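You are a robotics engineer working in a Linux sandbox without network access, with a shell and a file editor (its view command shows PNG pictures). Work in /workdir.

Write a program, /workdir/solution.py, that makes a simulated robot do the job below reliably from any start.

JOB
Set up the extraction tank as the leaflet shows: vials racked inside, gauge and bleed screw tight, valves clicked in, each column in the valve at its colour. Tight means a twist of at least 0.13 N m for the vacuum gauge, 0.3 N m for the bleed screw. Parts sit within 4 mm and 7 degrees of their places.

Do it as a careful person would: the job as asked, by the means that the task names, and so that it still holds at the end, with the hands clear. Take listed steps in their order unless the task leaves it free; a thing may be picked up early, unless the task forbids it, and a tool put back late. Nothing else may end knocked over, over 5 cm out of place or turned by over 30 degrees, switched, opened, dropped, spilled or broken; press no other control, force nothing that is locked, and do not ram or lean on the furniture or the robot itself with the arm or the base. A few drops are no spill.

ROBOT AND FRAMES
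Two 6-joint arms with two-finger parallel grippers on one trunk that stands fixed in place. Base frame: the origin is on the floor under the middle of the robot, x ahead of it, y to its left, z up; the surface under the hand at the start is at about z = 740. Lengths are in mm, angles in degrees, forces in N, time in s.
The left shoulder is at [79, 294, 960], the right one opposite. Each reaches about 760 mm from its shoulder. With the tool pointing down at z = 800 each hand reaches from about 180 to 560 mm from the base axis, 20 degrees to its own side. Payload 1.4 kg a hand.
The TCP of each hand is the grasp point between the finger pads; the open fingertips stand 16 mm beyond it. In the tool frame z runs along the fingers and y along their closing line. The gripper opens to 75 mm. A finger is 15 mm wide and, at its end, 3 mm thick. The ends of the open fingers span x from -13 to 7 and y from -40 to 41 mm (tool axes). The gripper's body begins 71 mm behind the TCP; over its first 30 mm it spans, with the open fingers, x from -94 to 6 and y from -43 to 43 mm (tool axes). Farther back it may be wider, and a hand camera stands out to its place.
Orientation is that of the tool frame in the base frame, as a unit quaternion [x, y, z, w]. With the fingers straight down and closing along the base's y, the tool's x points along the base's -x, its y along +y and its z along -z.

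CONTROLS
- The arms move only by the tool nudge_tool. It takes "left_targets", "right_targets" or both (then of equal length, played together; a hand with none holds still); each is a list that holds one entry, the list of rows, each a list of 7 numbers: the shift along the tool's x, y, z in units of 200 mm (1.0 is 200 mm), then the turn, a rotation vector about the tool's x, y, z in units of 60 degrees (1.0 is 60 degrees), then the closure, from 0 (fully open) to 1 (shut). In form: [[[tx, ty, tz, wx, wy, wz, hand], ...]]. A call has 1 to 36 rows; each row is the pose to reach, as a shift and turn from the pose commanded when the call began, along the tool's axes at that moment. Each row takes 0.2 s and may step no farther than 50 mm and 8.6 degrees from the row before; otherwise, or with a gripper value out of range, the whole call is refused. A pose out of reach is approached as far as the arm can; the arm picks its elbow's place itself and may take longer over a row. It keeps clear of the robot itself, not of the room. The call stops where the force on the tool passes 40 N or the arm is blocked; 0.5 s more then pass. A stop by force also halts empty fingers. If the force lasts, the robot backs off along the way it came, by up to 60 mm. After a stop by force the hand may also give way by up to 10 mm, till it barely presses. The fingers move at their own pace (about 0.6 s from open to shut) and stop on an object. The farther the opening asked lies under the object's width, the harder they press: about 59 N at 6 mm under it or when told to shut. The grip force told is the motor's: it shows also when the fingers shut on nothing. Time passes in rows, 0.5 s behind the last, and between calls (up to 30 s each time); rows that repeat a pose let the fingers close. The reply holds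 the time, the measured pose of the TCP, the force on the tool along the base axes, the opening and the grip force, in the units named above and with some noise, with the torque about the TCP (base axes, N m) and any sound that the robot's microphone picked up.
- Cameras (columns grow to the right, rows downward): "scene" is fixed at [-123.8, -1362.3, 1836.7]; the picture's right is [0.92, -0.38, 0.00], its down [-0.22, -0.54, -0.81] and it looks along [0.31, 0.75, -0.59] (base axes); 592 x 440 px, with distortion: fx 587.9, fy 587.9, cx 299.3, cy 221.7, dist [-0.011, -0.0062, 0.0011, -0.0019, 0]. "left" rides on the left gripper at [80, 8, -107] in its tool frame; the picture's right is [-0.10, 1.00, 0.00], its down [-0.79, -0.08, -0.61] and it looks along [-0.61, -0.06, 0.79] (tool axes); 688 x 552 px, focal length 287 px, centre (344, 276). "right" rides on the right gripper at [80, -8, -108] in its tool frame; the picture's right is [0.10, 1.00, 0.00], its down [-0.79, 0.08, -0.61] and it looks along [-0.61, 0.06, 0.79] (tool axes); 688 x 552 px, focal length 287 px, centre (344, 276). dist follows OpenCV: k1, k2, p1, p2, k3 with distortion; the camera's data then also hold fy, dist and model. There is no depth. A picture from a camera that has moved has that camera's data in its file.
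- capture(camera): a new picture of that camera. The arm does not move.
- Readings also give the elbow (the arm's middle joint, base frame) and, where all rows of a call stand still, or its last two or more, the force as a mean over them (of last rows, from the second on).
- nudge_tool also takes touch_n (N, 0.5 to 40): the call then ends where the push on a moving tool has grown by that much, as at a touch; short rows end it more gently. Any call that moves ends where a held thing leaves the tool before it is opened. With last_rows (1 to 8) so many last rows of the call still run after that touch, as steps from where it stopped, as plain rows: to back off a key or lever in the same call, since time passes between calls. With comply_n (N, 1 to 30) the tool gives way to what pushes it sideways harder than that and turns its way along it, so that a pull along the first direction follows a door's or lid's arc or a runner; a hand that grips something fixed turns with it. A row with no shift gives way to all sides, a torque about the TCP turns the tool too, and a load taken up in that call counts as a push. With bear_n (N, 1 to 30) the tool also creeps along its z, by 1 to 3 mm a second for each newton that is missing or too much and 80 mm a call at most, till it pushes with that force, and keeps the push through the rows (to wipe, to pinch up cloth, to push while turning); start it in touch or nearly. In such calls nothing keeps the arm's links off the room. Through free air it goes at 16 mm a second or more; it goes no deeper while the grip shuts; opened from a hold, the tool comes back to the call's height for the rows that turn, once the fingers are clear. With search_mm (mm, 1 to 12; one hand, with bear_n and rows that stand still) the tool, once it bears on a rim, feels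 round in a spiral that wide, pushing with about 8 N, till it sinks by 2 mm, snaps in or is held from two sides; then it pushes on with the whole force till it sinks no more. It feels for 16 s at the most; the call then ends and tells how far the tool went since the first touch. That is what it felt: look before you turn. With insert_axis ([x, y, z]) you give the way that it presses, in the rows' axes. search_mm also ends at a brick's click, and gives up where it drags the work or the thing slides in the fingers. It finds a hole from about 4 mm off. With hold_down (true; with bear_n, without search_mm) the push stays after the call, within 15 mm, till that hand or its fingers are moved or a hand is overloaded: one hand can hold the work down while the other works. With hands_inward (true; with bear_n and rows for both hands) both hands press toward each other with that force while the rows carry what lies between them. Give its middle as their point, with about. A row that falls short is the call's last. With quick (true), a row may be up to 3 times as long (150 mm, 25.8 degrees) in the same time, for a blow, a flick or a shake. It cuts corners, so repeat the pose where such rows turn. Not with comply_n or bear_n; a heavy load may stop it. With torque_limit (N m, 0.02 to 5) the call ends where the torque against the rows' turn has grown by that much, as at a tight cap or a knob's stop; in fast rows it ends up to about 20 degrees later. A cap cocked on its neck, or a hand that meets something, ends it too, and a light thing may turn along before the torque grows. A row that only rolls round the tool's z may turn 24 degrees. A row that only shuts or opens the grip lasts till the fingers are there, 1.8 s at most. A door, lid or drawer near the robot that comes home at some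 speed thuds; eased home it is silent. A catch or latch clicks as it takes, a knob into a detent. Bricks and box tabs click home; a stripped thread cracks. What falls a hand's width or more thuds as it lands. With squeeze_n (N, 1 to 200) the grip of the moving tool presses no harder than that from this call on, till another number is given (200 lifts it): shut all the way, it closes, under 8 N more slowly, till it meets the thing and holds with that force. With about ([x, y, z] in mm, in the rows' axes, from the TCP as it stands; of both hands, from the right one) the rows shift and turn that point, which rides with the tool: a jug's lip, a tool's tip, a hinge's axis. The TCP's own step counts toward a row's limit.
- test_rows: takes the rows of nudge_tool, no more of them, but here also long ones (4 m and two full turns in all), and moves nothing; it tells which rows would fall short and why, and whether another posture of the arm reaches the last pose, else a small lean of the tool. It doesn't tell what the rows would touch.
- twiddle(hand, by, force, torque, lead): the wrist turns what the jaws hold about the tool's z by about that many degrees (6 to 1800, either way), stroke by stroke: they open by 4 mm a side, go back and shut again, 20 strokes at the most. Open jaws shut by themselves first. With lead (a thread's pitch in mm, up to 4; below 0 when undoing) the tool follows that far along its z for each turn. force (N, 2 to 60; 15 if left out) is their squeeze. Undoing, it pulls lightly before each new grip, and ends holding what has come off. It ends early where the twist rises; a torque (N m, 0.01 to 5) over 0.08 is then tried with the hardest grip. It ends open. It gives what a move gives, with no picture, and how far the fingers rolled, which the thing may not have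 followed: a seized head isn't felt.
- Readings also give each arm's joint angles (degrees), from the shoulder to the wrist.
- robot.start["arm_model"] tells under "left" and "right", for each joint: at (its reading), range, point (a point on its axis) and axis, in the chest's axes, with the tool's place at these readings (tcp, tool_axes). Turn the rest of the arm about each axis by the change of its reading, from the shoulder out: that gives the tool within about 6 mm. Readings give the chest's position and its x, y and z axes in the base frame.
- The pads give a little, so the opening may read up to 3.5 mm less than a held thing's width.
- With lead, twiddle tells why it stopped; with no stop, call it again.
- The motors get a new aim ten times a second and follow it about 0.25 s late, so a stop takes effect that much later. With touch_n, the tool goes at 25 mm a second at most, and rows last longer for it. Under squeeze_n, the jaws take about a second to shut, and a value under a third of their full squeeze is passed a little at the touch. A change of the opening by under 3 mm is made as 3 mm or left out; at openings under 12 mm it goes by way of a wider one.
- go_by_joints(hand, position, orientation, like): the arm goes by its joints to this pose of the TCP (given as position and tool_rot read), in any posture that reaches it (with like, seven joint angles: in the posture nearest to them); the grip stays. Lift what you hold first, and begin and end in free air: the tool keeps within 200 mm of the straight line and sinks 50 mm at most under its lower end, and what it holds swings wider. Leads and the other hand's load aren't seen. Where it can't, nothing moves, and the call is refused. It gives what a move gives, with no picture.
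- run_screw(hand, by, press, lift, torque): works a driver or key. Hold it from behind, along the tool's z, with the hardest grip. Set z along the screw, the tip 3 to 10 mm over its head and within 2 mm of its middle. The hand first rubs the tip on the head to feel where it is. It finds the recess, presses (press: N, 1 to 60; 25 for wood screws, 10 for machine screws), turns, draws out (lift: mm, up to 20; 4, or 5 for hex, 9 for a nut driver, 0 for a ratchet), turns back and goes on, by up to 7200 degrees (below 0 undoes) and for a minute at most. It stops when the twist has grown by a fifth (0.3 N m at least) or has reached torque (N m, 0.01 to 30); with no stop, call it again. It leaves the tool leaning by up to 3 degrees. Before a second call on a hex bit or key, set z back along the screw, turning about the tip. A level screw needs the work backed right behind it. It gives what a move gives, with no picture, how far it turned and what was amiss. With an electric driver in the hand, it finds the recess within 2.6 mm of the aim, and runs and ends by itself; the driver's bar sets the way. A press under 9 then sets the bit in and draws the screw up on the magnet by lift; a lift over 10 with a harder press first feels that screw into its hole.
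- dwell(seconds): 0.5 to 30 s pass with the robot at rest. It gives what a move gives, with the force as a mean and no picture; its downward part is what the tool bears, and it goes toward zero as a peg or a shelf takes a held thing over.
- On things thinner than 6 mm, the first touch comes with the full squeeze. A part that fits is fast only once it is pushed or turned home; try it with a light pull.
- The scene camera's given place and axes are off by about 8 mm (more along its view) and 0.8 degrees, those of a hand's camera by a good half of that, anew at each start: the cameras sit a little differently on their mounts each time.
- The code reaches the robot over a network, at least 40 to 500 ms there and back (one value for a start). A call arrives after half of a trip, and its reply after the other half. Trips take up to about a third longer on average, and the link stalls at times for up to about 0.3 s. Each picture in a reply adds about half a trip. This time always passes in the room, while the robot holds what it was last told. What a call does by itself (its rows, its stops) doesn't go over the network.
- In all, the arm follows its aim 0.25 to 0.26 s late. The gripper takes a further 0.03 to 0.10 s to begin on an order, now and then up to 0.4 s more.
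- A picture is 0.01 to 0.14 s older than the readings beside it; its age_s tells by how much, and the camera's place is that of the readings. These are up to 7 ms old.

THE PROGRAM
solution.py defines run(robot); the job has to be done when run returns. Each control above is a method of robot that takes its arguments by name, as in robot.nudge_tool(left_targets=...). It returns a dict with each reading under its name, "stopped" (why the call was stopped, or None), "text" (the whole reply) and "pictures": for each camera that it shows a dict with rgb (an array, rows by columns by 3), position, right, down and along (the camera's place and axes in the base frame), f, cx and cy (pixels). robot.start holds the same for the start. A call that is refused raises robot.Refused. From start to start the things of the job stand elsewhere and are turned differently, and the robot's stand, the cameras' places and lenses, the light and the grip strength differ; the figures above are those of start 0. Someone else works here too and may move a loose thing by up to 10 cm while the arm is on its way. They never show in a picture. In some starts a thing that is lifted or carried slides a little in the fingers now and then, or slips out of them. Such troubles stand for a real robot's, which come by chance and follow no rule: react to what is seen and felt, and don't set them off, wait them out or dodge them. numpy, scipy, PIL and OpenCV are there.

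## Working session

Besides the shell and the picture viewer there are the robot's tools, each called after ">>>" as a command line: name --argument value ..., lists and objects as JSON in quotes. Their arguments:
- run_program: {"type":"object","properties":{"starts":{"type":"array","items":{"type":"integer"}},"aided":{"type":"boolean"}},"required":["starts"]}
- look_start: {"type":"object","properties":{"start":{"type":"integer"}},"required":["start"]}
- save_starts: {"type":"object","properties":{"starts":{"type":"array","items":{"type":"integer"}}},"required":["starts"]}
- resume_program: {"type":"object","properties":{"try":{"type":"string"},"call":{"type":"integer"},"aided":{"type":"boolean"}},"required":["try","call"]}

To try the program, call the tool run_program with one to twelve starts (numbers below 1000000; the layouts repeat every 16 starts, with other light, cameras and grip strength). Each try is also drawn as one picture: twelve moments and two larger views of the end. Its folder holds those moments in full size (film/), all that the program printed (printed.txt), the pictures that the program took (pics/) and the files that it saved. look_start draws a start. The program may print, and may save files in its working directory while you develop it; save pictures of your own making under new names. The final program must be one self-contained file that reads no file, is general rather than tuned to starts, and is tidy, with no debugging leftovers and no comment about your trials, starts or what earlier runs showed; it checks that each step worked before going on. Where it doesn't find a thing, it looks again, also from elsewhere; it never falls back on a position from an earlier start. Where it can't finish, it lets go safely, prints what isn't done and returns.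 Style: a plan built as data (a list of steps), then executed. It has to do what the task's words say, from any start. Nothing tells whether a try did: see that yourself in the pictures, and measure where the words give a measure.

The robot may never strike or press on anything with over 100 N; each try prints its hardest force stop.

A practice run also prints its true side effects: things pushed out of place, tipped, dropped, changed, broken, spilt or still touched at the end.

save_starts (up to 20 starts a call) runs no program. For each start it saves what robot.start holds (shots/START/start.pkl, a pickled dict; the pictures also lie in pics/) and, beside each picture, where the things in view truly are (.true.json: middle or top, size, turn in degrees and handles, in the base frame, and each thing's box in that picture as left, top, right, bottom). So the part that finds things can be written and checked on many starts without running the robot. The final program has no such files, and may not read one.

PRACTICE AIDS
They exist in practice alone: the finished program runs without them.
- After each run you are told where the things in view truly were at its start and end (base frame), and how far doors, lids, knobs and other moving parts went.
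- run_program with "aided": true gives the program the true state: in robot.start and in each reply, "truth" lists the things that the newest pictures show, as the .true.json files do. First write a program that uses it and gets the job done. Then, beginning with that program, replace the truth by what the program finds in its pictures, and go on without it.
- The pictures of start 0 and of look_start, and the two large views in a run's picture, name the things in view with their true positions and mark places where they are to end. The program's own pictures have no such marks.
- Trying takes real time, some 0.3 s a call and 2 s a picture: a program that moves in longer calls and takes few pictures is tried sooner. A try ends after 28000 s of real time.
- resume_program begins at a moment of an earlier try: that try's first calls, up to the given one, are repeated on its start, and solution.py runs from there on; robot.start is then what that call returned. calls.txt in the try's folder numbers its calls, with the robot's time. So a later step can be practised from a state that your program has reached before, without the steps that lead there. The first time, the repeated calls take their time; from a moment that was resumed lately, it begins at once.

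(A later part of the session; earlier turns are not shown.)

>>> run_program --starts '[64,65,66,68,69,70,73,74,75,79,83,87]' --aided true

```text
start 64: the program ran to its end; ended at 1924 s after 917 calls; force stops 1, the hardest at 40 N; side effects: none; picture: runs/018_start64/film.png
truly, at the start (base frame, mm): vacuum tank middle [592.0, -125.0, 788.0], turned -94.0 degrees; vial rack middle [350.0, -142.0, 775.0], turned -93.0 degrees; tank lid middle [470.0, -125.0, 758.0], turned -93.0 degrees; collection vial middle [338.0, -340.0, 778.0], turned -90.0 degrees; extraction column middle [411.0, 189.0, 775.0], turned -176.0 degrees; collection vial middle [386.0, -340.0, 778.0], turned -90.0 degrees; extraction column middle [299.0, 201.0, 775.0], turned 143.0 degrees; collection vial middle [434.0, -340.0, 778.0], turned -90.0 degrees; extraction column middle [609.0, 93.0, 775.0], turned -32.0 degrees; collection vial middle [482.0, -339.0, 778.0], turned -90.0 degrees; extraction column middle [407.0, 228.0, 775.0], turned 77.0 degrees; collection vial middle [530.0, -339.0, 778.0], turned -90.0 degrees; extraction column middle [392.0, 139.0, 781.0], turned -89.0 degrees; vacuum gauge middle [487.0, -488.0, 756.0], turned -168.0 degrees; bleed screw middle [508.0, -401.0, 753.0], turned 106.0 degrees; flow valve middle [279.0, -4.0, 747.0], turned 172.0 degrees
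truly, at the end (base frame, mm): vacuum tank middle [417.0, -126.0, 788.0], turned -90.0 degrees; vial rack middle [418.0, -124.0, 791.0], turned -90.0 degrees; tank lid middle [418.0, -127.0, 848.0], turned -90.0 degrees; extraction column middle [419.0, -58.0, 903.0], turned 154.0 degrees; extraction column middle [419.0, -92.0, 903.0], turned 112.0 degrees; collection vial middle [418.0, -124.0, 793.0], turned -60.0 degrees; extraction column middle [418.0, -126.0, 903.0], turned -93.0 degrees; collection vial middle [418.0, -158.0, 793.0], turned -75.0 degrees; extraction column middle [420.0, -160.0, 903.0], turned 106.0 degrees; collection vial middle [418.0, -192.0, 793.0], turned -75.0 degrees; extraction column middle [418.0, -194.0, 903.0], turned -104.0 degrees; vacuum gauge middle [419.0, -15.0, 873.0], turned -107.0 degrees; bleed screw middle [418.0, -239.0, 870.0], turned 137.0 degrees; flow valve middle [418.0, -160.0, 862.0], turned -165.0 degrees; flow valve middle [418.0, -58.0, 862.0], turned -134.0 degrees; flow valve middle [418.0, -195.0, 862.0], turned 165.0 degrees
Trying again, since the fingers don't get round the purple column.
clock 1924 pics 173 cpu 163

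start 65: the program ran to its end; ended at 1897 s after 972 calls; force stops 0; side effects: none; picture: runs/018_start65/film.png
truly, at the start (base frame, mm): vacuum tank middle [617.0, -206.0, 788.0], turned -91.0 degrees; vial rack middle [351.0, -259.0, 775.0], turned -91.0 degrees; tank lid middle [473.0, -241.0, 758.0], turned -91.0 degrees; collection vial middle [456.0, -426.0, 778.0], turned -89.0 degrees; extraction column middle [521.0, 105.0, 775.0], turned -29.0 degrees; collection vial middle [504.0, -424.0, 778.0], turned -89.0 degrees; extraction column middle [331.0, 112.0, 775.0], turned 133.0 degrees; collection vial middle [552.0, -423.0, 778.0], turned -89.0 degrees; extraction column middle [690.0, -13.0, 775.0], turned -163.0 degrees; collection vial middle [600.0, -422.0, 778.0], turned -89.0 degrees; extraction column middle [417.0, 42.0, 781.0], turned -90.0 degrees; collection vial middle [648.0, -421.0, 778.0], turned -89.0 degrees; extraction column middle [562.0, 112.0, 775.0], turned 23.0 degrees; vacuum gauge middle [397.0, -492.0, 756.0], turned -100.0 degrees; bleed screw middle [475.0, -519.0, 753.0], turned 163.0 degrees; flow valve middle [344.0, 1.0, 747.0], turned -170.0 degrees
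truly, at the end (base frame, mm): vacuum tank middle [419.0, -246.0, 788.0], turned -89.0 degrees; vial rack middle [421.0, -244.0, 791.0], turned -89.0 degrees; tank lid middle [420.0, -246.0, 848.0], turned -89.0 degrees; collection vial middle [422.0, -312.0, 793.0], turned -147.0 degrees; extraction column middle [419.0, -179.0, 903.0], turned -89.0 degrees; collection vial middle [422.0, -278.0, 793.0], turned -76.0 degrees; extraction column middle [419.0, -213.0, 903.0], turned 90.0 degrees; collection vial middle [421.0, -244.0, 793.0], turned -77.0 degrees; extraction column middle [420.0, -246.0, 903.0], turned -149.0 degrees; collection vial middle [420.0, -210.0, 793.0], turned -77.0 degrees; extraction column middle [420.0, -281.0, 904.0], turned 27.0 degrees; collection vial middle [420.0, -176.0, 793.0], turned -79.0 degrees; extraction column middle [421.0, -314.0, 903.0], turned 53.0 degrees; vacuum gauge middle [418.0, -134.0, 873.0], turned -55.0 degrees; bleed screw middle [422.0, -358.0, 870.0], turned 161.0 degrees; flow valve middle [420.0, -246.0, 862.0], turned -179.0 degrees
clock 1896 pics 192 cpu 180

start 66: the program ran to its end; ended at 2095 s after 1163 calls; force stops 0; side effects: none; picture: runs/018_start66/film.png
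truly, at the start (base frame, mm): vacuum tank middle [488.0, -18.0, 788.0], turned -88.0 degrees; vial rack middle [250.0, -12.0, 775.0], turned -89.0 degrees; tank lid middle [344.0, -30.0, 758.0], turned -87.0 degrees; collection vial middle [231.0, -211.0, 778.0], turned -89.0 degrees; extraction column middle [511.0, 214.0, 775.0], turned 90.0 degrees; collection vial middle [279.0, -210.0, 778.0], turned -89.0 degrees; extraction column middle [234.0, 301.0, 775.0], turned 59.0 degrees; collection vial middle [327.0, -209.0, 778.0], turned -89.0 degrees; extraction column middle [401.0, 298.0, 775.0], turned 152.0 degrees; collection vial middle [375.0, -208.0, 778.0], turned -89.0 degrees; extraction column middle [273.0, 325.0, 775.0], turned 76.0 degrees; collection vial middle [423.0, -207.0, 778.0], turned -89.0 degrees; extraction column middle [352.0, 310.0, 775.0], turned 51.0 degrees; vacuum gauge middle [397.0, -374.0, 756.0], turned 82.0 degrees; bleed screw middle [372.0, -267.0, 753.0], turned -30.0 degrees; flow valve middle [211.0, 197.0, 747.0], turned 12.0 degrees
truly, at the end (base frame, mm): vacuum tank middle [427.0, -19.0, 788.0], turned -90.0 degrees; vial rack middle [425.0, -17.0, 791.0], turned -90.0 degrees; tank lid middle [427.0, -19.0, 848.0], turned -91.0 degrees; extraction column middle [427.0, 48.0, 903.0], turned 76.0 degrees; extraction column middle [427.0, 15.0, 903.0], turned -30.0 degrees; extraction column middle [427.0, -19.0, 903.0], turned 1.0 degrees; extraction column middle [426.0, -53.0, 903.0], turned -88.0 degrees; extraction column middle [426.0, -87.0, 903.0], turned -10.0 degrees; vacuum gauge middle [428.0, 93.0, 873.0], turned 146.0 degrees; bleed screw middle [426.0, -131.0, 870.0], turned -1.0 degrees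; flow valve middle [427.0, 15.0, 862.0], turned -136.0 degrees; flow valve middle [427.0, 49.0, 862.0], turned -152.0 degrees; flow valve middle [427.0, -19.0, 862.0], turned 165.0 degrees; flow valve middle [426.0, -53.0, 862.0], turned 44.0 degrees; flow valve middle [426.0, -87.0, 862.0], turned 164.0 degrees; filter funnel middle [330.0, 378.0, 772.0], turned -90.0 degrees
Trying again, since the valve doesn't go into the lid.
Trying again, since the left hand can't reach that far.
clock 2095 pics 233 cpu 242

start 68: the program ran to its end; ended at 1916 s after 901 calls; force stops 1, the hardest at 40 N; side effects: none; picture: runs/018_start68/film.png
truly, at the start (base frame, mm): vacuum tank middle [501.0, -217.0, 788.0], turned -92.0 degrees; vial rack middle [269.0, -230.0, 775.0], turned -79.0 degrees; tank lid middle [392.0, -220.0, 758.0], turned -90.0 degrees; collection vial middle [269.0, -412.0, 778.0], turned -90.0 degrees; extraction column middle [444.0, 127.0, 775.0], turned 11.0 degrees; collection vial middle [317.0, -412.0, 778.0], turned -90.0 degrees; extraction column middle [242.0, 107.0, 775.0], turned 107.0 degrees; collection vial middle [365.0, -412.0, 778.0], turned -90.0 degrees; extraction column middle [537.0, 115.0, 775.0], turned 146.0 degrees; collection vial middle [413.0, -412.0, 778.0], turned -90.0 degrees; extraction column middle [373.0, 126.0, 775.0], turned 168.0 degrees; collection vial middle [461.0, -412.0, 778.0], turned -90.0 degrees; extraction column middle [365.0, 42.0, 781.0], turned -90.0 degrees; vacuum gauge middle [422.0, -575.0, 756.0], turned -5.0 degrees; bleed screw middle [520.0, -520.0, 753.0], turned 134.0 degrees; flow valve middle [220.0, -25.0, 747.0], turned 43.0 degrees
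truly, at the end (base frame, mm): vacuum tank middle [411.0, -224.0, 788.0], turned -89.0 degrees; vial rack middle [411.0, -223.0, 791.0], turned -89.0 degrees; tank lid middle [411.0, -225.0, 848.0], turned -89.0 degrees; collection vial middle [413.0, -291.0, 793.0], turned 31.0 degrees; extraction column middle [410.0, -157.0, 903.0], turned -19.0 degrees; collection vial middle [412.0, -256.0, 793.0], turned -76.0 degrees; extraction column middle [410.0, -190.0, 903.0], turned 31.0 degrees; collection vial middle [411.0, -222.0, 793.0], turned -76.0 degrees; extraction column middle [412.0, -225.0, 903.0], turned 159.0 degrees; collection vial middle [410.0, -189.0, 793.0], turned -80.0 degrees; extraction column middle [412.0, -259.0, 903.0], turned 146.0 degrees; collection vial middle [410.0, -155.0, 793.0], turned 2.0 degrees; extraction column middle [412.0, -293.0, 903.0], turned 45.0 degrees; vacuum gauge middle [409.0, -113.0, 873.0], turned 40.0 degrees; bleed screw middle [413.0, -337.0, 870.0], turned 164.0 degrees; flow valve middle [411.0, -225.0, 862.0], turned -164.0 degrees
Trying again, since the fingers don't get round the valve.
Trying again, since the fingers don't get round the valve.
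Trying again, since the fingers don't get round the red column.
clock 1916 pics 170 cpu 187

start 69: the program ran to its end; ended at 1710 s after 816 calls; force stops 0; side effects: none; picture: runs/018_start69/film.png
truly, at the start (base frame, mm): vacuum tank middle [655.0, -172.0, 788.0], turned -91.0 degrees; vial rack middle [358.0, -193.0, 775.0], turned -87.0 degrees; tank lid middle [487.0, -180.0, 758.0], turned -94.0 degrees; collection vial middle [344.0, -358.0, 778.0], turned -101.0 degrees; extraction column middle [493.0, 150.0, 775.0], turned 148.0 degrees; collection vial middle [391.0, -368.0, 778.0], turned -101.0 degrees; extraction column middle [379.0, 85.0, 781.0], turned -91.0 degrees; collection vial middle [438.0, -377.0, 778.0], turned -101.0 degrees; extraction column middle [553.0, 132.0, 775.0], turned 76.0 degrees; collection vial middle [486.0, -386.0, 778.0], turned -101.0 degrees; extraction column middle [423.0, 164.0, 775.0], turned 9.0 degrees; collection vial middle [533.0, -395.0, 778.0], turned -101.0 degrees; extraction column middle [475.0, 82.0, 781.0], turned -91.0 degrees; vacuum gauge middle [467.0, -568.0, 756.0], turned -80.0 degrees; bleed screw middle [607.0, -506.0, 753.0], turned -117.0 degrees; flow valve middle [324.0, 54.0, 747.0], turned 7.0 degrees
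truly, at the end (base frame, mm): vacuum tank middle [423.0, -190.0, 788.0], turned -90.0 degrees; vial rack middle [422.0, -188.0, 791.0], turned -89.0 degrees; tank lid middle [424.0, -189.0, 848.0], turned -90.0 degrees; extraction column middle [493.0, 150.0, 775.0], turned 148.0 degrees; collection vial middle [422.0, -154.0, 793.0], turned -73.0 degrees; collection vial middle [422.0, -188.0, 793.0], turned -72.0 degrees; extraction column middle [553.0, 132.0, 775.0], turned 76.0 degrees; collection vial middle [422.0, -222.0, 793.0], turned -74.0 degrees; extraction column middle [423.0, 164.0, 775.0], turned 9.0 degrees; collection vial middle [423.0, -256.0, 793.0], turned -87.0 degrees; extraction column middle [475.0, 82.0, 781.0], turned -91.0 degrees; bleed screw middle [424.0, -301.0, 870.0], turned -101.0 degrees; flow valve middle [423.0, -189.0, 863.0], turned -165.0 degrees; flow valve middle [423.0, -223.0, 863.0], turned -165.0 degrees; flow valve middle [706.0, 26.0, 747.0], turned -85.0 degrees; clamp ring middle [372.0, 412.0, 750.0], turned -90.0 degrees
Trying again, since the fingers don't get round the valve.
Trying again, since the fingers don't get round the valve.
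Trying again, since there is no room for the hand at the valve.
Trouble with valve 5 clicked in: no hand can bring the valve to its place.
Trouble with valve 5 clicked in: no hand can bring the valve to its place.
Trouble with valve 5 clicked in: no hand can bring the valve to its place.
FAILED valve 5 clicked in
clock 1710 pics 132 cpu 163

start 70: the program ran to its end; ended at 2033 s after 1043 calls; force stops 1, the hardest at 40 N; side effects: none; picture: runs/018_start70/film.png
truly, at the start (base frame, mm): vacuum tank middle [587.0, -130.0, 788.0], turned -96.0 degrees; vial rack middle [329.0, -152.0, 775.0], turned -86.0 degrees; tank lid middle [433.0, -144.0, 758.0], turned -95.0 degrees; collection vial middle [319.0, -312.0, 778.0], turned -90.0 degrees; extraction column middle [563.0, 183.0, 775.0], turned 27.0 degrees; collection vial middle [367.0, -312.0, 778.0], turned -90.0 degrees; extraction column middle [319.0, 142.0, 781.0], turned -90.0 degrees; collection vial middle [415.0, -312.0, 778.0], turned -90.0 degrees; extraction column middle [588.0, 234.0, 775.0], turned 41.0 degrees; collection vial middle [463.0, -312.0, 778.0], turned -90.0 degrees; extraction column middle [352.0, 192.0, 748.0], turned 18.0 degrees; collection vial middle [511.0, -312.0, 778.0], turned -90.0 degrees; extraction column middle [415.0, 142.0, 781.0], turned -90.0 degrees; vacuum gauge middle [470.0, -481.0, 756.0], turned -48.0 degrees; bleed screw middle [482.0, -401.0, 753.0], turned 59.0 degrees; flow valve middle [300.0, 24.0, 747.0], turned 85.0 degrees
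truly, at the end (base frame, mm): vacuum tank middle [415.0, -140.0, 788.0], turned -90.0 degrees; vial rack middle [417.0, -138.0, 791.0], turned -90.0 degrees; tank lid middle [415.0, -140.0, 848.0], turned -90.0 degrees; collection vial middle [417.0, -206.0, 793.0], turned -90.0 degrees; extraction column middle [415.0, -72.0, 903.0], turned -3.0 degrees; collection vial middle [417.0, -172.0, 793.0], turned -45.0 degrees; extraction column middle [415.0, -106.0, 903.0], turned -169.0 degrees; collection vial middle [417.0, -138.0, 793.0], turned -60.0 degrees; extraction column middle [415.0, -139.0, 903.0], turned -39.0 degrees; collection vial middle [417.0, -104.0, 793.0], turned -60.0 degrees; extraction column middle [416.0, -173.0, 903.0], turned -116.0 degrees; collection vial middle [417.0, -70.0, 793.0], turned -15.0 degrees; extraction column middle [414.0, -208.0, 903.0], turned 14.0 degrees; vacuum gauge middle [415.0, -28.0, 873.0], turned 15.0 degrees; bleed screw middle [415.0, -252.0, 870.0], turned 89.0 degrees; flow valve middle [415.0, -106.0, 862.0], turned -60.0 degrees
clock 2033 pics 207 cpu 216

start 73: the program ran to its end; ended at 1909 s after 916 calls; force stops 3, the hardest at 40 N; side effects: none; picture: runs/018_start73/film.png
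truly, at the start (base frame, mm): vacuum tank middle [601.0, -31.0, 788.0], turned 87.0 degrees; vial rack middle [315.0, -55.0, 775.0], turned -96.0 degrees; tank lid middle [443.0, -41.0, 758.0], turned -85.0 degrees; collection vial middle [325.0, -222.0, 778.0], turned -91.0 degrees; extraction column middle [596.0, 247.0, 775.0], turned 106.0 degrees; collection vial middle [373.0, -223.0, 778.0], turned -91.0 degrees; extraction column middle [284.0, 337.0, 775.0], turned 13.0 degrees; collection vial middle [421.0, -224.0, 778.0], turned -91.0 degrees; extraction column middle [558.0, 303.0, 775.0], turned -159.0 degrees; collection vial middle [469.0, -225.0, 778.0], turned -91.0 degrees; extraction column middle [357.0, 298.0, 775.0], turned -167.0 degrees; collection vial middle [517.0, -226.0, 778.0], turned -91.0 degrees; extraction column middle [415.0, 242.0, 781.0], turned -90.0 degrees; vacuum gauge middle [433.0, -341.0, 756.0], turned 176.0 degrees; bleed screw middle [552.0, -344.0, 753.0], turned 66.0 degrees; flow valve middle [277.0, 165.0, 747.0], turned -99.0 degrees
truly, at the end (base frame, mm): vacuum tank middle [409.0, -52.0, 788.0], turned 90.0 degrees; vial rack middle [407.0, -50.0, 791.0], turned -90.0 degrees; tank lid middle [410.0, -52.0, 848.0], turned -90.0 degrees; extraction column middle [410.0, 15.0, 903.0], turned 76.0 degrees; extraction column middle [409.0, -18.0, 903.0], turned -135.0 degrees; extraction column middle [409.0, -52.0, 903.0], turned 127.0 degrees; extraction column middle [410.0, -86.0, 903.0], turned 103.0 degrees; extraction column middle [409.0, -122.0, 903.0], turned -165.0 degrees; vacuum gauge middle [410.0, 60.0, 873.0], turned -139.0 degrees; bleed screw middle [409.0, -164.0, 870.0], turned 97.0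 degrees; flow valve middle [410.0, -18.0, 862.0], turned -149.0 degrees; flow valve middle [410.0, -52.0, 862.0], turned -149.0 degrees; flow valve middle [409.0, -86.0, 862.0], turned 165.0 degrees; flow valve middle [409.0, -121.0, 862.0], turned -164.0 degrees; filter funnel middle [346.0, 378.0, 772.0], turned -90.0 degrees; clamp ring middle [322.0, 470.0, 750.0], turned -90.0 degrees
Trying again, since the fingers don't get round the valve.
Trying again, since the fingers don't get round the valve.
clock 1909 pics 177 cpu 201

start 74: the program ran to its end; ended at 2316 s after 1004 calls; force stops 0; side effects: none; picture: runs/018_start74/film.png
truly, at the start (base frame, mm): vacuum tank middle [608.0, -79.0, 788.0], turned -91.0 degrees; vial rack middle [313.0, -115.0, 775.0], turned -89.0 degrees; tank lid middle [482.0, -98.0, 758.0], turned -93.0 degrees; collection vial middle [449.0, -367.0, 778.0], turned -80.0 degrees; extraction column middle [519.0, 229.0, 781.0], turned -84.0 degrees; collection vial middle [496.0, -358.0, 778.0], turned -80.0 degrees; extraction column middle [371.0, 273.0, 748.0], turned -168.0 degrees; collection vial middle [543.0, -349.0, 778.0], turned -80.0 degrees; extraction column middle [634.0, 204.0, 775.0], turned 139.0 degrees; collection vial middle [591.0, -341.0, 778.0], turned -80.0 degrees; extraction column middle [320.0, 75.0, 775.0], turned 64.0 degrees; collection vial middle [638.0, -332.0, 778.0], turned -80.0 degrees; extraction column middle [467.0, 285.0, 748.0], turned 4.0 degrees; vacuum gauge middle [321.0, -337.0, 756.0], turned -78.0 degrees; bleed screw middle [507.0, -446.0, 753.0], turned 167.0 degrees; flow valve middle [306.0, 218.0, 747.0], turned 152.0 degrees
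truly, at the end (base frame, mm): vacuum tank middle [407.0, -158.0, 788.0], turned -89.0 degrees; vial rack middle [407.0, -159.0, 791.0], turned 92.0 degrees; tank lid middle [407.0, -158.0, 848.0], turned -89.0 degrees; extraction column middle [405.0, -90.0, 903.0], turned -116.0 degrees; collection vial middle [405.0, -125.0, 793.0], turned -48.0 degrees; extraction column middle [406.0, -124.0, 903.0], turned -157.0 degrees; collection vial middle [406.0, -160.0, 793.0], turned -48.0 degrees; extraction column middle [406.0, -158.0, 903.0], turned 64.0 degrees; collection vial middle [408.0, -193.0, 793.0], turned -48.0 degrees; extraction column middle [407.0, -190.0, 903.0], turned 6.0 degrees; collection vial middle [409.0, -227.0, 793.0], turned 8.0 degrees; extraction column middle [408.0, -226.0, 903.0], turned -57.0 degrees; vacuum gauge middle [404.0, -46.0, 873.0], turned -13.0 degrees; bleed screw middle [409.0, -270.0, 870.0], turned -177.0 degrees; flow valve middle [405.0, -90.0, 862.0], turned 166.0 degrees; flow valve middle [406.0, -124.0, 862.0], turned 165.0 degrees
clock 2316 pics 199 cpu 244

start 75: the program ran to its end; ended at 2129 s after 1050 calls; force stops 0; side effects: none; picture: runs/018_start75/film.png
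truly, at the start (base frame, mm): vacuum tank middle [627.0, -111.0, 788.0], turned -89.0 degrees; vial rack middle [351.0, -109.0, 775.0], turned -88.0 degrees; tank lid middle [479.0, -124.0, 758.0], turned -95.0 degrees; collection vial middle [392.0, -307.0, 778.0], turned -87.0 degrees; extraction column middle [639.0, 190.0, 775.0], turned 35.0 degrees; collection vial middle [440.0, -305.0, 778.0], turned -87.0 degrees; extraction column middle [348.0, 190.0, 775.0], turned -159.0 degrees; collection vial middle [488.0, -302.0, 778.0], turned -87.0 degrees; extraction column middle [689.0, 149.0, 775.0], turned 116.0 degrees; collection vial middle [536.0, -300.0, 778.0], turned -87.0 degrees; extraction column middle [395.0, 179.0, 775.0], turned 133.0 degrees; collection vial middle [584.0, -297.0, 778.0], turned -87.0 degrees; extraction column middle [480.0, 198.0, 775.0], turned 117.0 degrees; vacuum gauge middle [449.0, -432.0, 756.0], turned -62.0 degrees; bleed screw middle [556.0, -398.0, 753.0], turned -118.0 degrees; flow valve middle [343.0, 41.0, 747.0], turned -14.0 degrees
truly, at the end (base frame, mm): vacuum tank middle [416.0, -119.0, 788.0], turned -90.0 degrees; vial rack middle [416.0, -120.0, 791.0], turned -90.0 degrees; tank lid middle [415.0, -119.0, 848.0], turned -90.0 degrees; collection vial middle [416.0, -188.0, 793.0], turned -89.0 degrees; extraction column middle [415.0, -51.0, 903.0], turned 7.0 degrees; collection vial middle [416.0, -154.0, 793.0], turned -72.0 degrees; extraction column middle [416.0, -84.0, 904.0], turned -175.0 degrees; collection vial middle [416.0, -120.0, 793.0], turned -59.0 degrees; extraction column middle [415.0, -119.0, 903.0], turned 120.0 degrees; collection vial middle [415.0, -86.0, 793.0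], turned -59.0 degrees; extraction column middle [416.0, -153.0, 904.0], turned 118.0 degrees; collection vial middle [415.0, -51.0, 793.0], turned 2.0 degrees; extraction column middle [414.0, -186.0, 903.0], turned 101.0 degrees; vacuum gauge middle [415.0, -7.0, 873.0], turned -11.0 degrees; bleed screw middle [416.0, -231.0, 870.0], turned -87.0 degrees; flow valve middle [415.0, -119.0, 862.0], turned -150.0 degrees
Trying again, since the fingers don't get round the valve.
clock 2129 pics 194 cpu 183

start 79: the program ran to its end; ended at 801 s after 286 calls; force stops 0; side effects: spe rack on the floor; spe lid on the floor; picture: runs/018_start79/film.png
truly, at the start (base frame, mm): vacuum tank middle [617.0, -74.0, 788.0], turned -92.0 degrees; vial rack middle [357.0, -67.0, 775.0], turned -90.0 degrees; tank lid middle [494.0, -91.0, 758.0], turned 96.0 degrees; collection vial middle [362.0, -283.0, 778.0], turned -84.0 degrees; extraction column middle [622.0, 235.0, 775.0], turned -155.0 degrees; collection vial middle [410.0, -278.0, 778.0], turned -84.0 degrees; extraction column middle [356.0, 255.0, 775.0], turned -30.0 degrees; collection vial middle [457.0, -273.0, 778.0], turned -84.0 degrees; extraction column middle [530.0, 145.0, 760.0], turned -21.0 degrees; collection vial middle [505.0, -268.0, 778.0], turned -84.0 degrees; extraction column middle [541.0, 248.0, 775.0], turned -79.0 degrees; collection vial middle [553.0, -262.0, 778.0], turned -84.0 degrees; extraction column middle [465.0, 192.0, 781.0], turned -90.0 degrees; vacuum gauge middle [354.0, -352.0, 756.0], turned -74.0 degrees; bleed screw middle [461.0, -398.0, 753.0], turned -82.0 degrees; flow valve middle [385.0, 153.0, 747.0], turned 147.0 degrees
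truly, at the end (base frame, mm): vacuum tank middle [617.0, -74.0, 788.0], turned -92.0 degrees; collection vial middle [362.0, -283.0, 778.0], turned -84.0 degrees; extraction column middle [622.0, 235.0, 775.0], turned -155.0 degrees; collection vial middle [410.0, -278.0, 778.0], turned -84.0 degrees; extraction column middle [356.0, 255.0, 775.0], turned -30.0 degrees; collection vial middle [457.0, -273.0, 778.0], turned -84.0 degrees; extraction column middle [530.0, 145.0, 760.0], turned -21.0 degrees; collection vial middle [505.0, -268.0, 778.0], turned -84.0 degrees; extraction column middle [541.0, 248.0, 775.0], turned -79.0 degrees; collection vial middle [553.0, -262.0, 778.0], turned -84.0 degrees; extraction column middle [465.0, 192.0, 781.0], turned -90.0 degrees; vacuum gauge middle [354.0, -352.0, 756.0], turned -74.0 degrees; bleed screw middle [461.0, -398.0, 753.0], turned -82.0 degrees; flow valve middle [385.0, 153.0, 747.0], turned 147.0 degrees; flow valve middle [472.0, 90.0, 747.0], turned 152.0 degrees; flow valve middle [465.0, 120.0, 762.0], turned -90.0 degrees
Trying again, since the rack is nowhere to be seen.
Trouble with drawing the tank within reach: the rack is nowhere to be seen.
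Trouble with drawing the tank within reach: the rack is nowhere to be seen.
.body.robot.capture(camera=hand.name)["pictures"][hand.name]
              ~~~~~~~~~~~~~~~~~~~~~~~^^^^^^^^^^^^^^^^^^
  File "solution.py", line 2872, in call
    if s.clock>min(LIMIT,T0[0]+STEP_LIMIT): raise Overtime()
                                            ^^^^^^^^^^^^^^^^
<run_path>.Overtime

clock 801 pics 124 cpu 212

start 83: the program ran to its end; ended at 1884 s after 943 calls; force stops 1, the hardest at 40 N; side effects: none; picture: runs/018_start83/film.png
truly, at the start (base frame, mm): vacuum tank middle [468.0, -21.0, 788.0], turned -96.0 degrees; vial rack middle [195.0, 7.0, 775.0], turned 85.0 degrees; tank lid middle [329.0, -40.0, 758.0], turned -95.0 degrees; collection vial middle [219.0, -212.0, 778.0], turned -90.0 degrees; extraction column middle [367.0, 216.0, 775.0], turned 127.0 degrees; collection vial middle [267.0, -212.0, 778.0], turned -90.0 degrees; extraction column middle [203.0, 214.0, 775.0], turned -82.0 degrees; collection vial middle [315.0, -212.0, 778.0], turned -90.0 degrees; extraction column middle [513.0, 242.0, 775.0], turned -102.0 degrees; collection vial middle [363.0, -212.0, 778.0], turned -90.0 degrees; extraction column middle [263.0, 258.0, 781.0], turned -91.0 degrees; collection vial middle [411.0, -212.0, 778.0], turned -90.0 degrees; extraction column middle [308.0, 322.0, 775.0], turned 23.0 degrees; vacuum gauge middle [330.0, -280.0, 756.0], turned 176.0 degrees; bleed screw middle [499.0, -201.0, 753.0], turned -47.0 degrees; flow valve middle [219.0, 170.0, 762.0], turned -90.0 degrees
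truly, at the end (base frame, mm): vacuum tank middle [407.0, -20.0, 788.0], turned -89.0 degrees; vial rack middle [407.0, -21.0, 791.0], turned 91.0 degrees; tank lid middle [408.0, -20.0, 848.0], turned -88.0 degrees; extraction column middle [406.0, 48.0, 903.0], turned -146.0 degrees; extraction column middle [407.0, 15.0, 903.0], turned 147.0 degrees; extraction column middle [408.0, -19.0, 903.0], turned -176.0 degrees; extraction column middle [409.0, -54.0, 903.0], turned -136.0 degrees; extraction column middle [410.0, -87.0, 903.0], turned -111.0 degrees; bleed screw middle [411.0, -132.0, 870.0], turned -31.0 degrees; flow valve middle [408.0, -20.0, 862.0], turned -90.0 degrees; flow valve middle [409.0, -54.0, 862.0], turned 169.0 degrees; flow valve middle [407.0, 14.0, 862.0], turned -135.0 degrees; flow valve middle [410.0, -87.0, 862.0], turned 166.0 degrees; hose coupling middle [222.0, -420.0, 746.0], turned -90.0 degrees; hose coupling middle [222.0, -466.0, 746.0], turned -90.0 degrees; hose coupling middle [222.0, -511.0, 746.0], turned -90.0 degrees
clock 1884 pics 187 cpu 248

start 87: the program ran to its end; ended at 2223 s after 1097 calls; force stops 0; side effects: none; picture: runs/018_start87/film.png
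truly, at the start (base frame, mm): vacuum tank middle [622.0, -61.0, 788.0], turned -91.0 degrees; vial rack middle [375.0, -115.0, 775.0], turned -88.0 degrees; tank lid middle [489.0, -85.0, 758.0], turned -100.0 degrees; collection vial middle [450.0, -263.0, 778.0], turned -92.0 degrees; extraction column middle [513.0, 192.0, 781.0], turned -90.0 degrees; collection vial middle [498.0, -264.0, 778.0], turned -92.0 degrees; extraction column middle [337.0, 252.0, 775.0], turned -48.0 degrees; collection vial middle [546.0, -265.0, 778.0], turned -92.0 degrees; extraction column middle [616.0, 289.0, 775.0], turned 72.0 degrees; collection vial middle [594.0, -267.0, 778.0], turned -92.0 degrees; extraction column middle [411.0, 275.0, 775.0], turned -56.0 degrees; collection vial middle [642.0, -268.0, 778.0], turned -92.0 degrees; extraction column middle [573.0, 256.0, 775.0], turned 139.0 degrees; vacuum gauge middle [466.0, -420.0, 756.0], turned -117.0 degrees; bleed screw middle [610.0, -325.0, 753.0], turned -122.0 degrees; flow valve middle [317.0, 160.0, 747.0], turned 16.0 degrees
truly, at the end (base frame, mm): vacuum tank middle [422.0, -61.0, 788.0], turned -91.0 degrees; vial rack middle [422.0, -59.0, 791.0], turned -91.0 degrees; tank lid middle [422.0, -60.0, 848.0], turned -91.0 degrees; collection vial middle [420.0, -127.0, 793.0], turned -34.0 degrees; extraction column middle [423.0, 8.0, 903.0], turned 89.0 degrees; extraction column middle [423.0, -26.0, 903.0], turned -108.0 degrees; extraction column middle [422.0, -61.0, 903.0], turned -19.0 degrees; extraction column middle [422.0, -94.0, 903.0], turned -132.0 degrees; extraction column middle [423.0, -127.0, 903.0], turned 64.0 degrees; vacuum gauge middle [423.0, 52.0, 873.0], turned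 -57.0 degrees; bleed screw middle [421.0, -172.0, 870.0], turned -107.0 degrees; flow valve middle [423.0, -26.0, 862.0], turned 148.0 degrees; flow valve middle [422.0, -60.0, 862.0], turned -150.0 degrees; flow valve middle [422.0, -94.0, 862.0], turned -168.0 degrees; flow valve middle [423.0, 8.0, 862.0], turned -135.0 degrees; flow valve middle [422.0, -128.0, 862.0], turned -165.0 degrees
Trying again, since the fingers don't get round the valve.
Trying again, since the valve doesn't go into the lid.
clock 2223 pics 205 cpu 208
```

```bash
cd /workdir; wc -l src/*.py; grep "STEP\|PRINT\|NOT \|REFUSED\|RELOC\|MOVED\|leant\|COMB\|FLIPPED\|CAME\|SLID\|PHANTOM\|BUG\|bench at" runs/018_start79/log.txt | head -40
```

```text
   307 src/a_motion.py
   183 src/b_shapes.py
   509 src/c_sight.py
   280 src/d_search.py
   178 src/e_room.py
   404 src/f_eyes.py
   225 src/g_grips.py
   570 src/h_hands.py
   204 src/i_job.py
  2860 total
   0     0 STEP finding the parts
  26    49 STEP drawing the tank within reach
  31    91   bench at 276 True
  45   125   RELOCATED rack [360.1 -69.  774.3] -> [ 346.2 -125.9  774.6] axis [0. 0. 1.]  None
  45   125   MOVED rack
  45   125  NOT PUT rack [ 54.1 -56.9  -0. ] lean 0.2
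  65   158   COMB rack
 116   298 PRINT Trying again, since the rack is nowhere to be seen.
 123   326   COMB rack
 174   465 PRINT Trouble with drawing the tank within reach: the rack is nowhere to be seen.
 181   492   COMB rack
 239   660   PHANTOM rack [ 612.4 -573.7  774.6]
 239   660 PRINT Trouble with drawing the tank within reach: the rack is nowhere to be seen.
 259   711   COMB lid
    if s.clock>min(LIMIT,T0[0]+STEP_LIMIT): raise Overtime()
 286   801 PRINT .body.robot.capture(camera=hand.name)["pictures"][hand.name]
    if s.clock>min(LIMIT,T0[0]+STEP_LIMIT): raise Overtime()
```

```bash
cd /workdir; cat src/i_job.py
```

```text
# ---------------------------------------------------------------- the job

HANDY = 400                                       # where the tank is best worked on, ahead of the robot
NEAREST = 222                                     # any nearer, and the robot's body hinders the hands at the rack or the lid


class Job:
    """The steps of the leaflet. Each one looks at what is done already, so it can be run again."""

    def __init__(self, robot):
        self.body = Body(robot)
        self.belief = Belief(self.body, robot.start["pictures"])
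        self.arms = Arms(self.body, self.belief)
        self.eyes = Eyes(self.body, self.belief, self.arms)
        self.hands = Hands(self.body, self.belief, self.arms, self.eyes)
        self.parts = self.eyes.parts
        self.tank, self.rack, self.lid = (self.parts[kind][0] for kind in ("tank", "rack", "lid"))

    def survey(self):
        if self.belief.area is None:
            self.eyes.survey()
        for thing in (self.tank, self.rack):
            self.eyes.review(thing)

    def feel_edge(self, wanted, y):
        """Feels how far toward a wanted x the bench goes on in front of the parts."""
        area, hand = self.belief.area, self.belief.hands["left" if y > 0 else "right"]
        for x in np.arange(max(wanted, area[0, 0] - 80), area[0, 0] - 12, 16):
            if self.hands.feels_bench(hand, x, y):
                area[0, 0] = x
                return

    def berth(self, thing, wanted, sliding, stuck):
        """The frame nearest to a wanted x that a long thing can take, and the small parts that are in its way."""
        start, others = thing.pose(), [other for other in self.belief.known() if other.parent is None and other is not thing]
        outline = Shape(brick(thing.shape.half[0], thing.shape.half[1], (-10, 200), "black"))
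        clouds = [apply(other.pose(), other.shape.cloud) for other in others]
        fixed = np.array([other.big or other in stuck for other in others])
        R = spin(90 * np.sign(start[1, 0]))
        best = abs(start[0, 3] - wanted) - 8, start, []
        for aside in range(-40, 41, 5):
            for x in np.linspace(wanted, start[0, 3], int(abs(start[0, 3] - wanted) / 3) + 1):
                if abs(x - wanted) > best[0]:
                    break
                goal = frame([x, start[1, 3] + aside, BENCH], R)
                way = [inverse(blend(start, goal, s)) for s in (np.linspace(0.3, 1, 4) if sliding else [1])]
                touched = np.array([min(outline.distance(apply(T, cloud)).min() for T in way) for cloud in clouds]) < 6 + 2 * sliding
                if not (touched & fixed).any():
                    cost = abs(x - wanted) + 0.15 * abs(aside) + 15 * touched.sum()
                    if cost < best[0]:
                        best = cost, goal, [other for other, hit in zip(others, touched) if hit]
                    break
        return best[1:]

    def lane(self, places):
        return np.abs(places[:, 1] - self.tank.middle()[1]) < 200

    def draw_tank(self, farthest):
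        """Makes room in front of the tank and slides it toward the robot; the foremost part gives way only for a farthest x."""
        self.eyes.review(self.tank)
        row = [thing for thing in (self.rack, self.lid) if thing.parent is None and thing.middle()[0] < self.tank.middle()[0]]
        row = sorted(row, key=lambda thing: thing.middle()[0]) + [self.tank]
        gaps = [a.shape.half[1] + b.shape.half[1] + 10 for a, b in zip(row, row[1:])]
        wanted = np.clip(row[0].middle()[0] + sum(gaps) if gaps else HANDY, HANDY, farthest)
        if self.tank.pose()[0, 3] < wanted + 20:
            return
        self.feel_edge(wanted - sum(gaps) - 0.55 * row[0].shape.half[1], row[0].middle()[1])
        stuck = []
        for k, thing in enumerate(row):
            for _ in range(7):
                self.eyes.review(thing)
                now, front = thing.pose()[0, 3], self.belief.area[0, 0] + 0.55 * thing.shape.half[1]
                goal, in_the_way = self.berth(thing, max(min(now, wanted - sum(gaps[k:])), front, NEAREST), thing is self.tank, stuck)
                if abs(now - goal[0, 3]) < 10:
                    break
                if in_the_way:
                    stuck += [other for other in in_the_way
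                              if not (self.lane(other.middle()[None])[0] and self.hands.put_aside(other, self.lane, self.port(0)))]
                elif thing is self.tank:
                    self.hands.draw(thing, goal)
                else:
                    self.hands.move(thing, Seat(None, goal, 8))

    def in_tank(self, thing, height, depth, slack):
        """Sees to it that the rack or the lid is in the tank, whichever way round it lies now."""
        self.eyes.review(thing)
        flipped = thing.pose()[:3, 0] @ self.tank.pose()[:3, 0] < 0
        self.hands.bring(thing, Seat(self.tank, frame([0, 0, height], spin(180 * flipped)), depth, slack))

    def from_left(self, k):
        """The number of the port that is the kth from the robot's left."""
        return k if self.lid.pose()[1, 0] < 0 else len(SLOTS) - 1 - k

    def port(self, k):
        return Seat(self.lid, frame([SLOTS[self.from_left(k)], 0, 15.6]), 10, 8.8, "snap")

    def bring_one(self, kind, seat):
        """Sees to it that one of several like things is in a seat, taking the handiest that can be got."""
        def bother(thing):
            if thing.lost:
                return np.inf
            if thing.fast or thing.parent is seat.host:
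                return 0
            return thing.middle()[0] + 300 * (thing.pose()[2, 2] < 0.9) + 100 * len(thing.failed)

        free = [thing for thing in self.parts[kind] if thing.goal is None or gap(thing.goal.frame, seat.frame)[0] < 1]
        for thing in free:
            thing.goal = None
        *first, last = sorted(free, key=bother)[:2]
        for thing in first:
            try:
                return self.hands.bring(thing, seat)
            except Trouble as trouble:
                if thing.parent is seat.host:
                    raise
                print("Taking another %s, since %s." % (kind, trouble))
                thing.goal = None
                self.hands.recover()
        self.hands.bring(last, seat)

    def set_rack(self):
        self.in_tank(self.rack, 13.5, 80, 5.5)

    def rack_vial(self, k):
        self.bring_one("vial", Seat(self.rack, frame([SLOTS[k], 0, 5]), 46.7, 4))

    def set_lid(self):
        self.in_tank(self.lid, 88.5, 6, 3.3)

    def screw_on(self, kind, x, slack):
        thing, seat = self.parts[kind][0], Seat(self.lid, frame([x, 0, 26]), 11, slack, "thread")
        self.set_lid()
        self.hands.bring(thing, seat)
        self.hands.tighten(thing, seat)

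    def click_valve(self, k):
        self.set_lid()
        self.bring_one("valve", self.port(k))

    def set_column(self, k):
        self.set_lid()
        k = self.from_left(k)
        self.hands.bring(self.parts[COLOURS[k]][0], Seat(self.lid, frame([SLOTS[k], 0, 38.6]), 9, 4.5))

    def inspect(self, *kinds):
        """Looks the tank over from several sides, and puts right what isn't in its place."""
        for _ in range(3):
            place = apply(self.tank.pose(), 100 * UP)
            views = self.eyes.circle(self.eyes.nearest_hand(place), self.tank, place)
            sights = self.eyes.sights(views)
            amiss = [thing for kind in kinds for thing in self.parts[kind]
                     if not (is_seated(thing, thing.goal) and is_shown(thing, sights)) or self.eyes.slide(views, thing)]
            for thing in amiss:
                self.eyes.relocate(thing)
            amiss = [thing for thing in amiss if not is_seated(thing, thing.goal)]
            if not amiss:
                return
            for thing in amiss:
                self.hands.bring(thing, thing.goal)
        raise Trouble("the %s doesn't stay in its place" % amiss[0].name)

    def stand_clear(self):
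        self.hands.recover()
        for hand in self.belief.hands.values():
            self.arms.park(hand)


PLAN = [
    ("finding the parts", Job.survey),
    ("drawing the tank within reach", Job.draw_tank, 470),
    ("the rack in the tank", Job.set_rack),
    ("drawing the tank nearer", Job.draw_tank, HANDY),
    *[("vial %d in the rack" % (k + 1), Job.rack_vial, k) for k in range(5)],
    ("checking the vials", Job.inspect, "rack", "vial"),
    ("the lid on the tank", Job.set_lid),
    ("the vacuum gauge screwed tight", Job.screw_on, "gauge", -STUD, 7),
    ("the bleed screw screwed tight", Job.screw_on, "screw", STUD, 11),
    *[("valve %d clicked in" % (k + 1), Job.click_valve, k) for k in range(5)],
    *[("column %d in its valve" % (k + 1), Job.set_column, k) for k in range(5)],
    ("checking the lid and the columns", Job.inspect, "lid", *COLOURS),
]


def perform(job, words, action, *arguments):
    """Runs a step, up to three times, whatever goes wrong in it; says whether it has worked."""
    for _ in range(3):
        try:
            job.hands.recover()
            action(job, *arguments)
            return True
        except Exception as trouble:
            print("Trouble with %s: %s." % (words, trouble))
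    return False


def run(robot):
    job = Job(robot)
    done = next((k for k, step in enumerate(PLAN) if not perform(job, *step)), len(PLAN))
    perform(job, "standing clear", Job.stand_clear)
    if done < len(PLAN):
        print("Not done: %s." % "; ".join(step[0] for step in PLAN[done:]))
    else:
        print("The tank is set up.")
```

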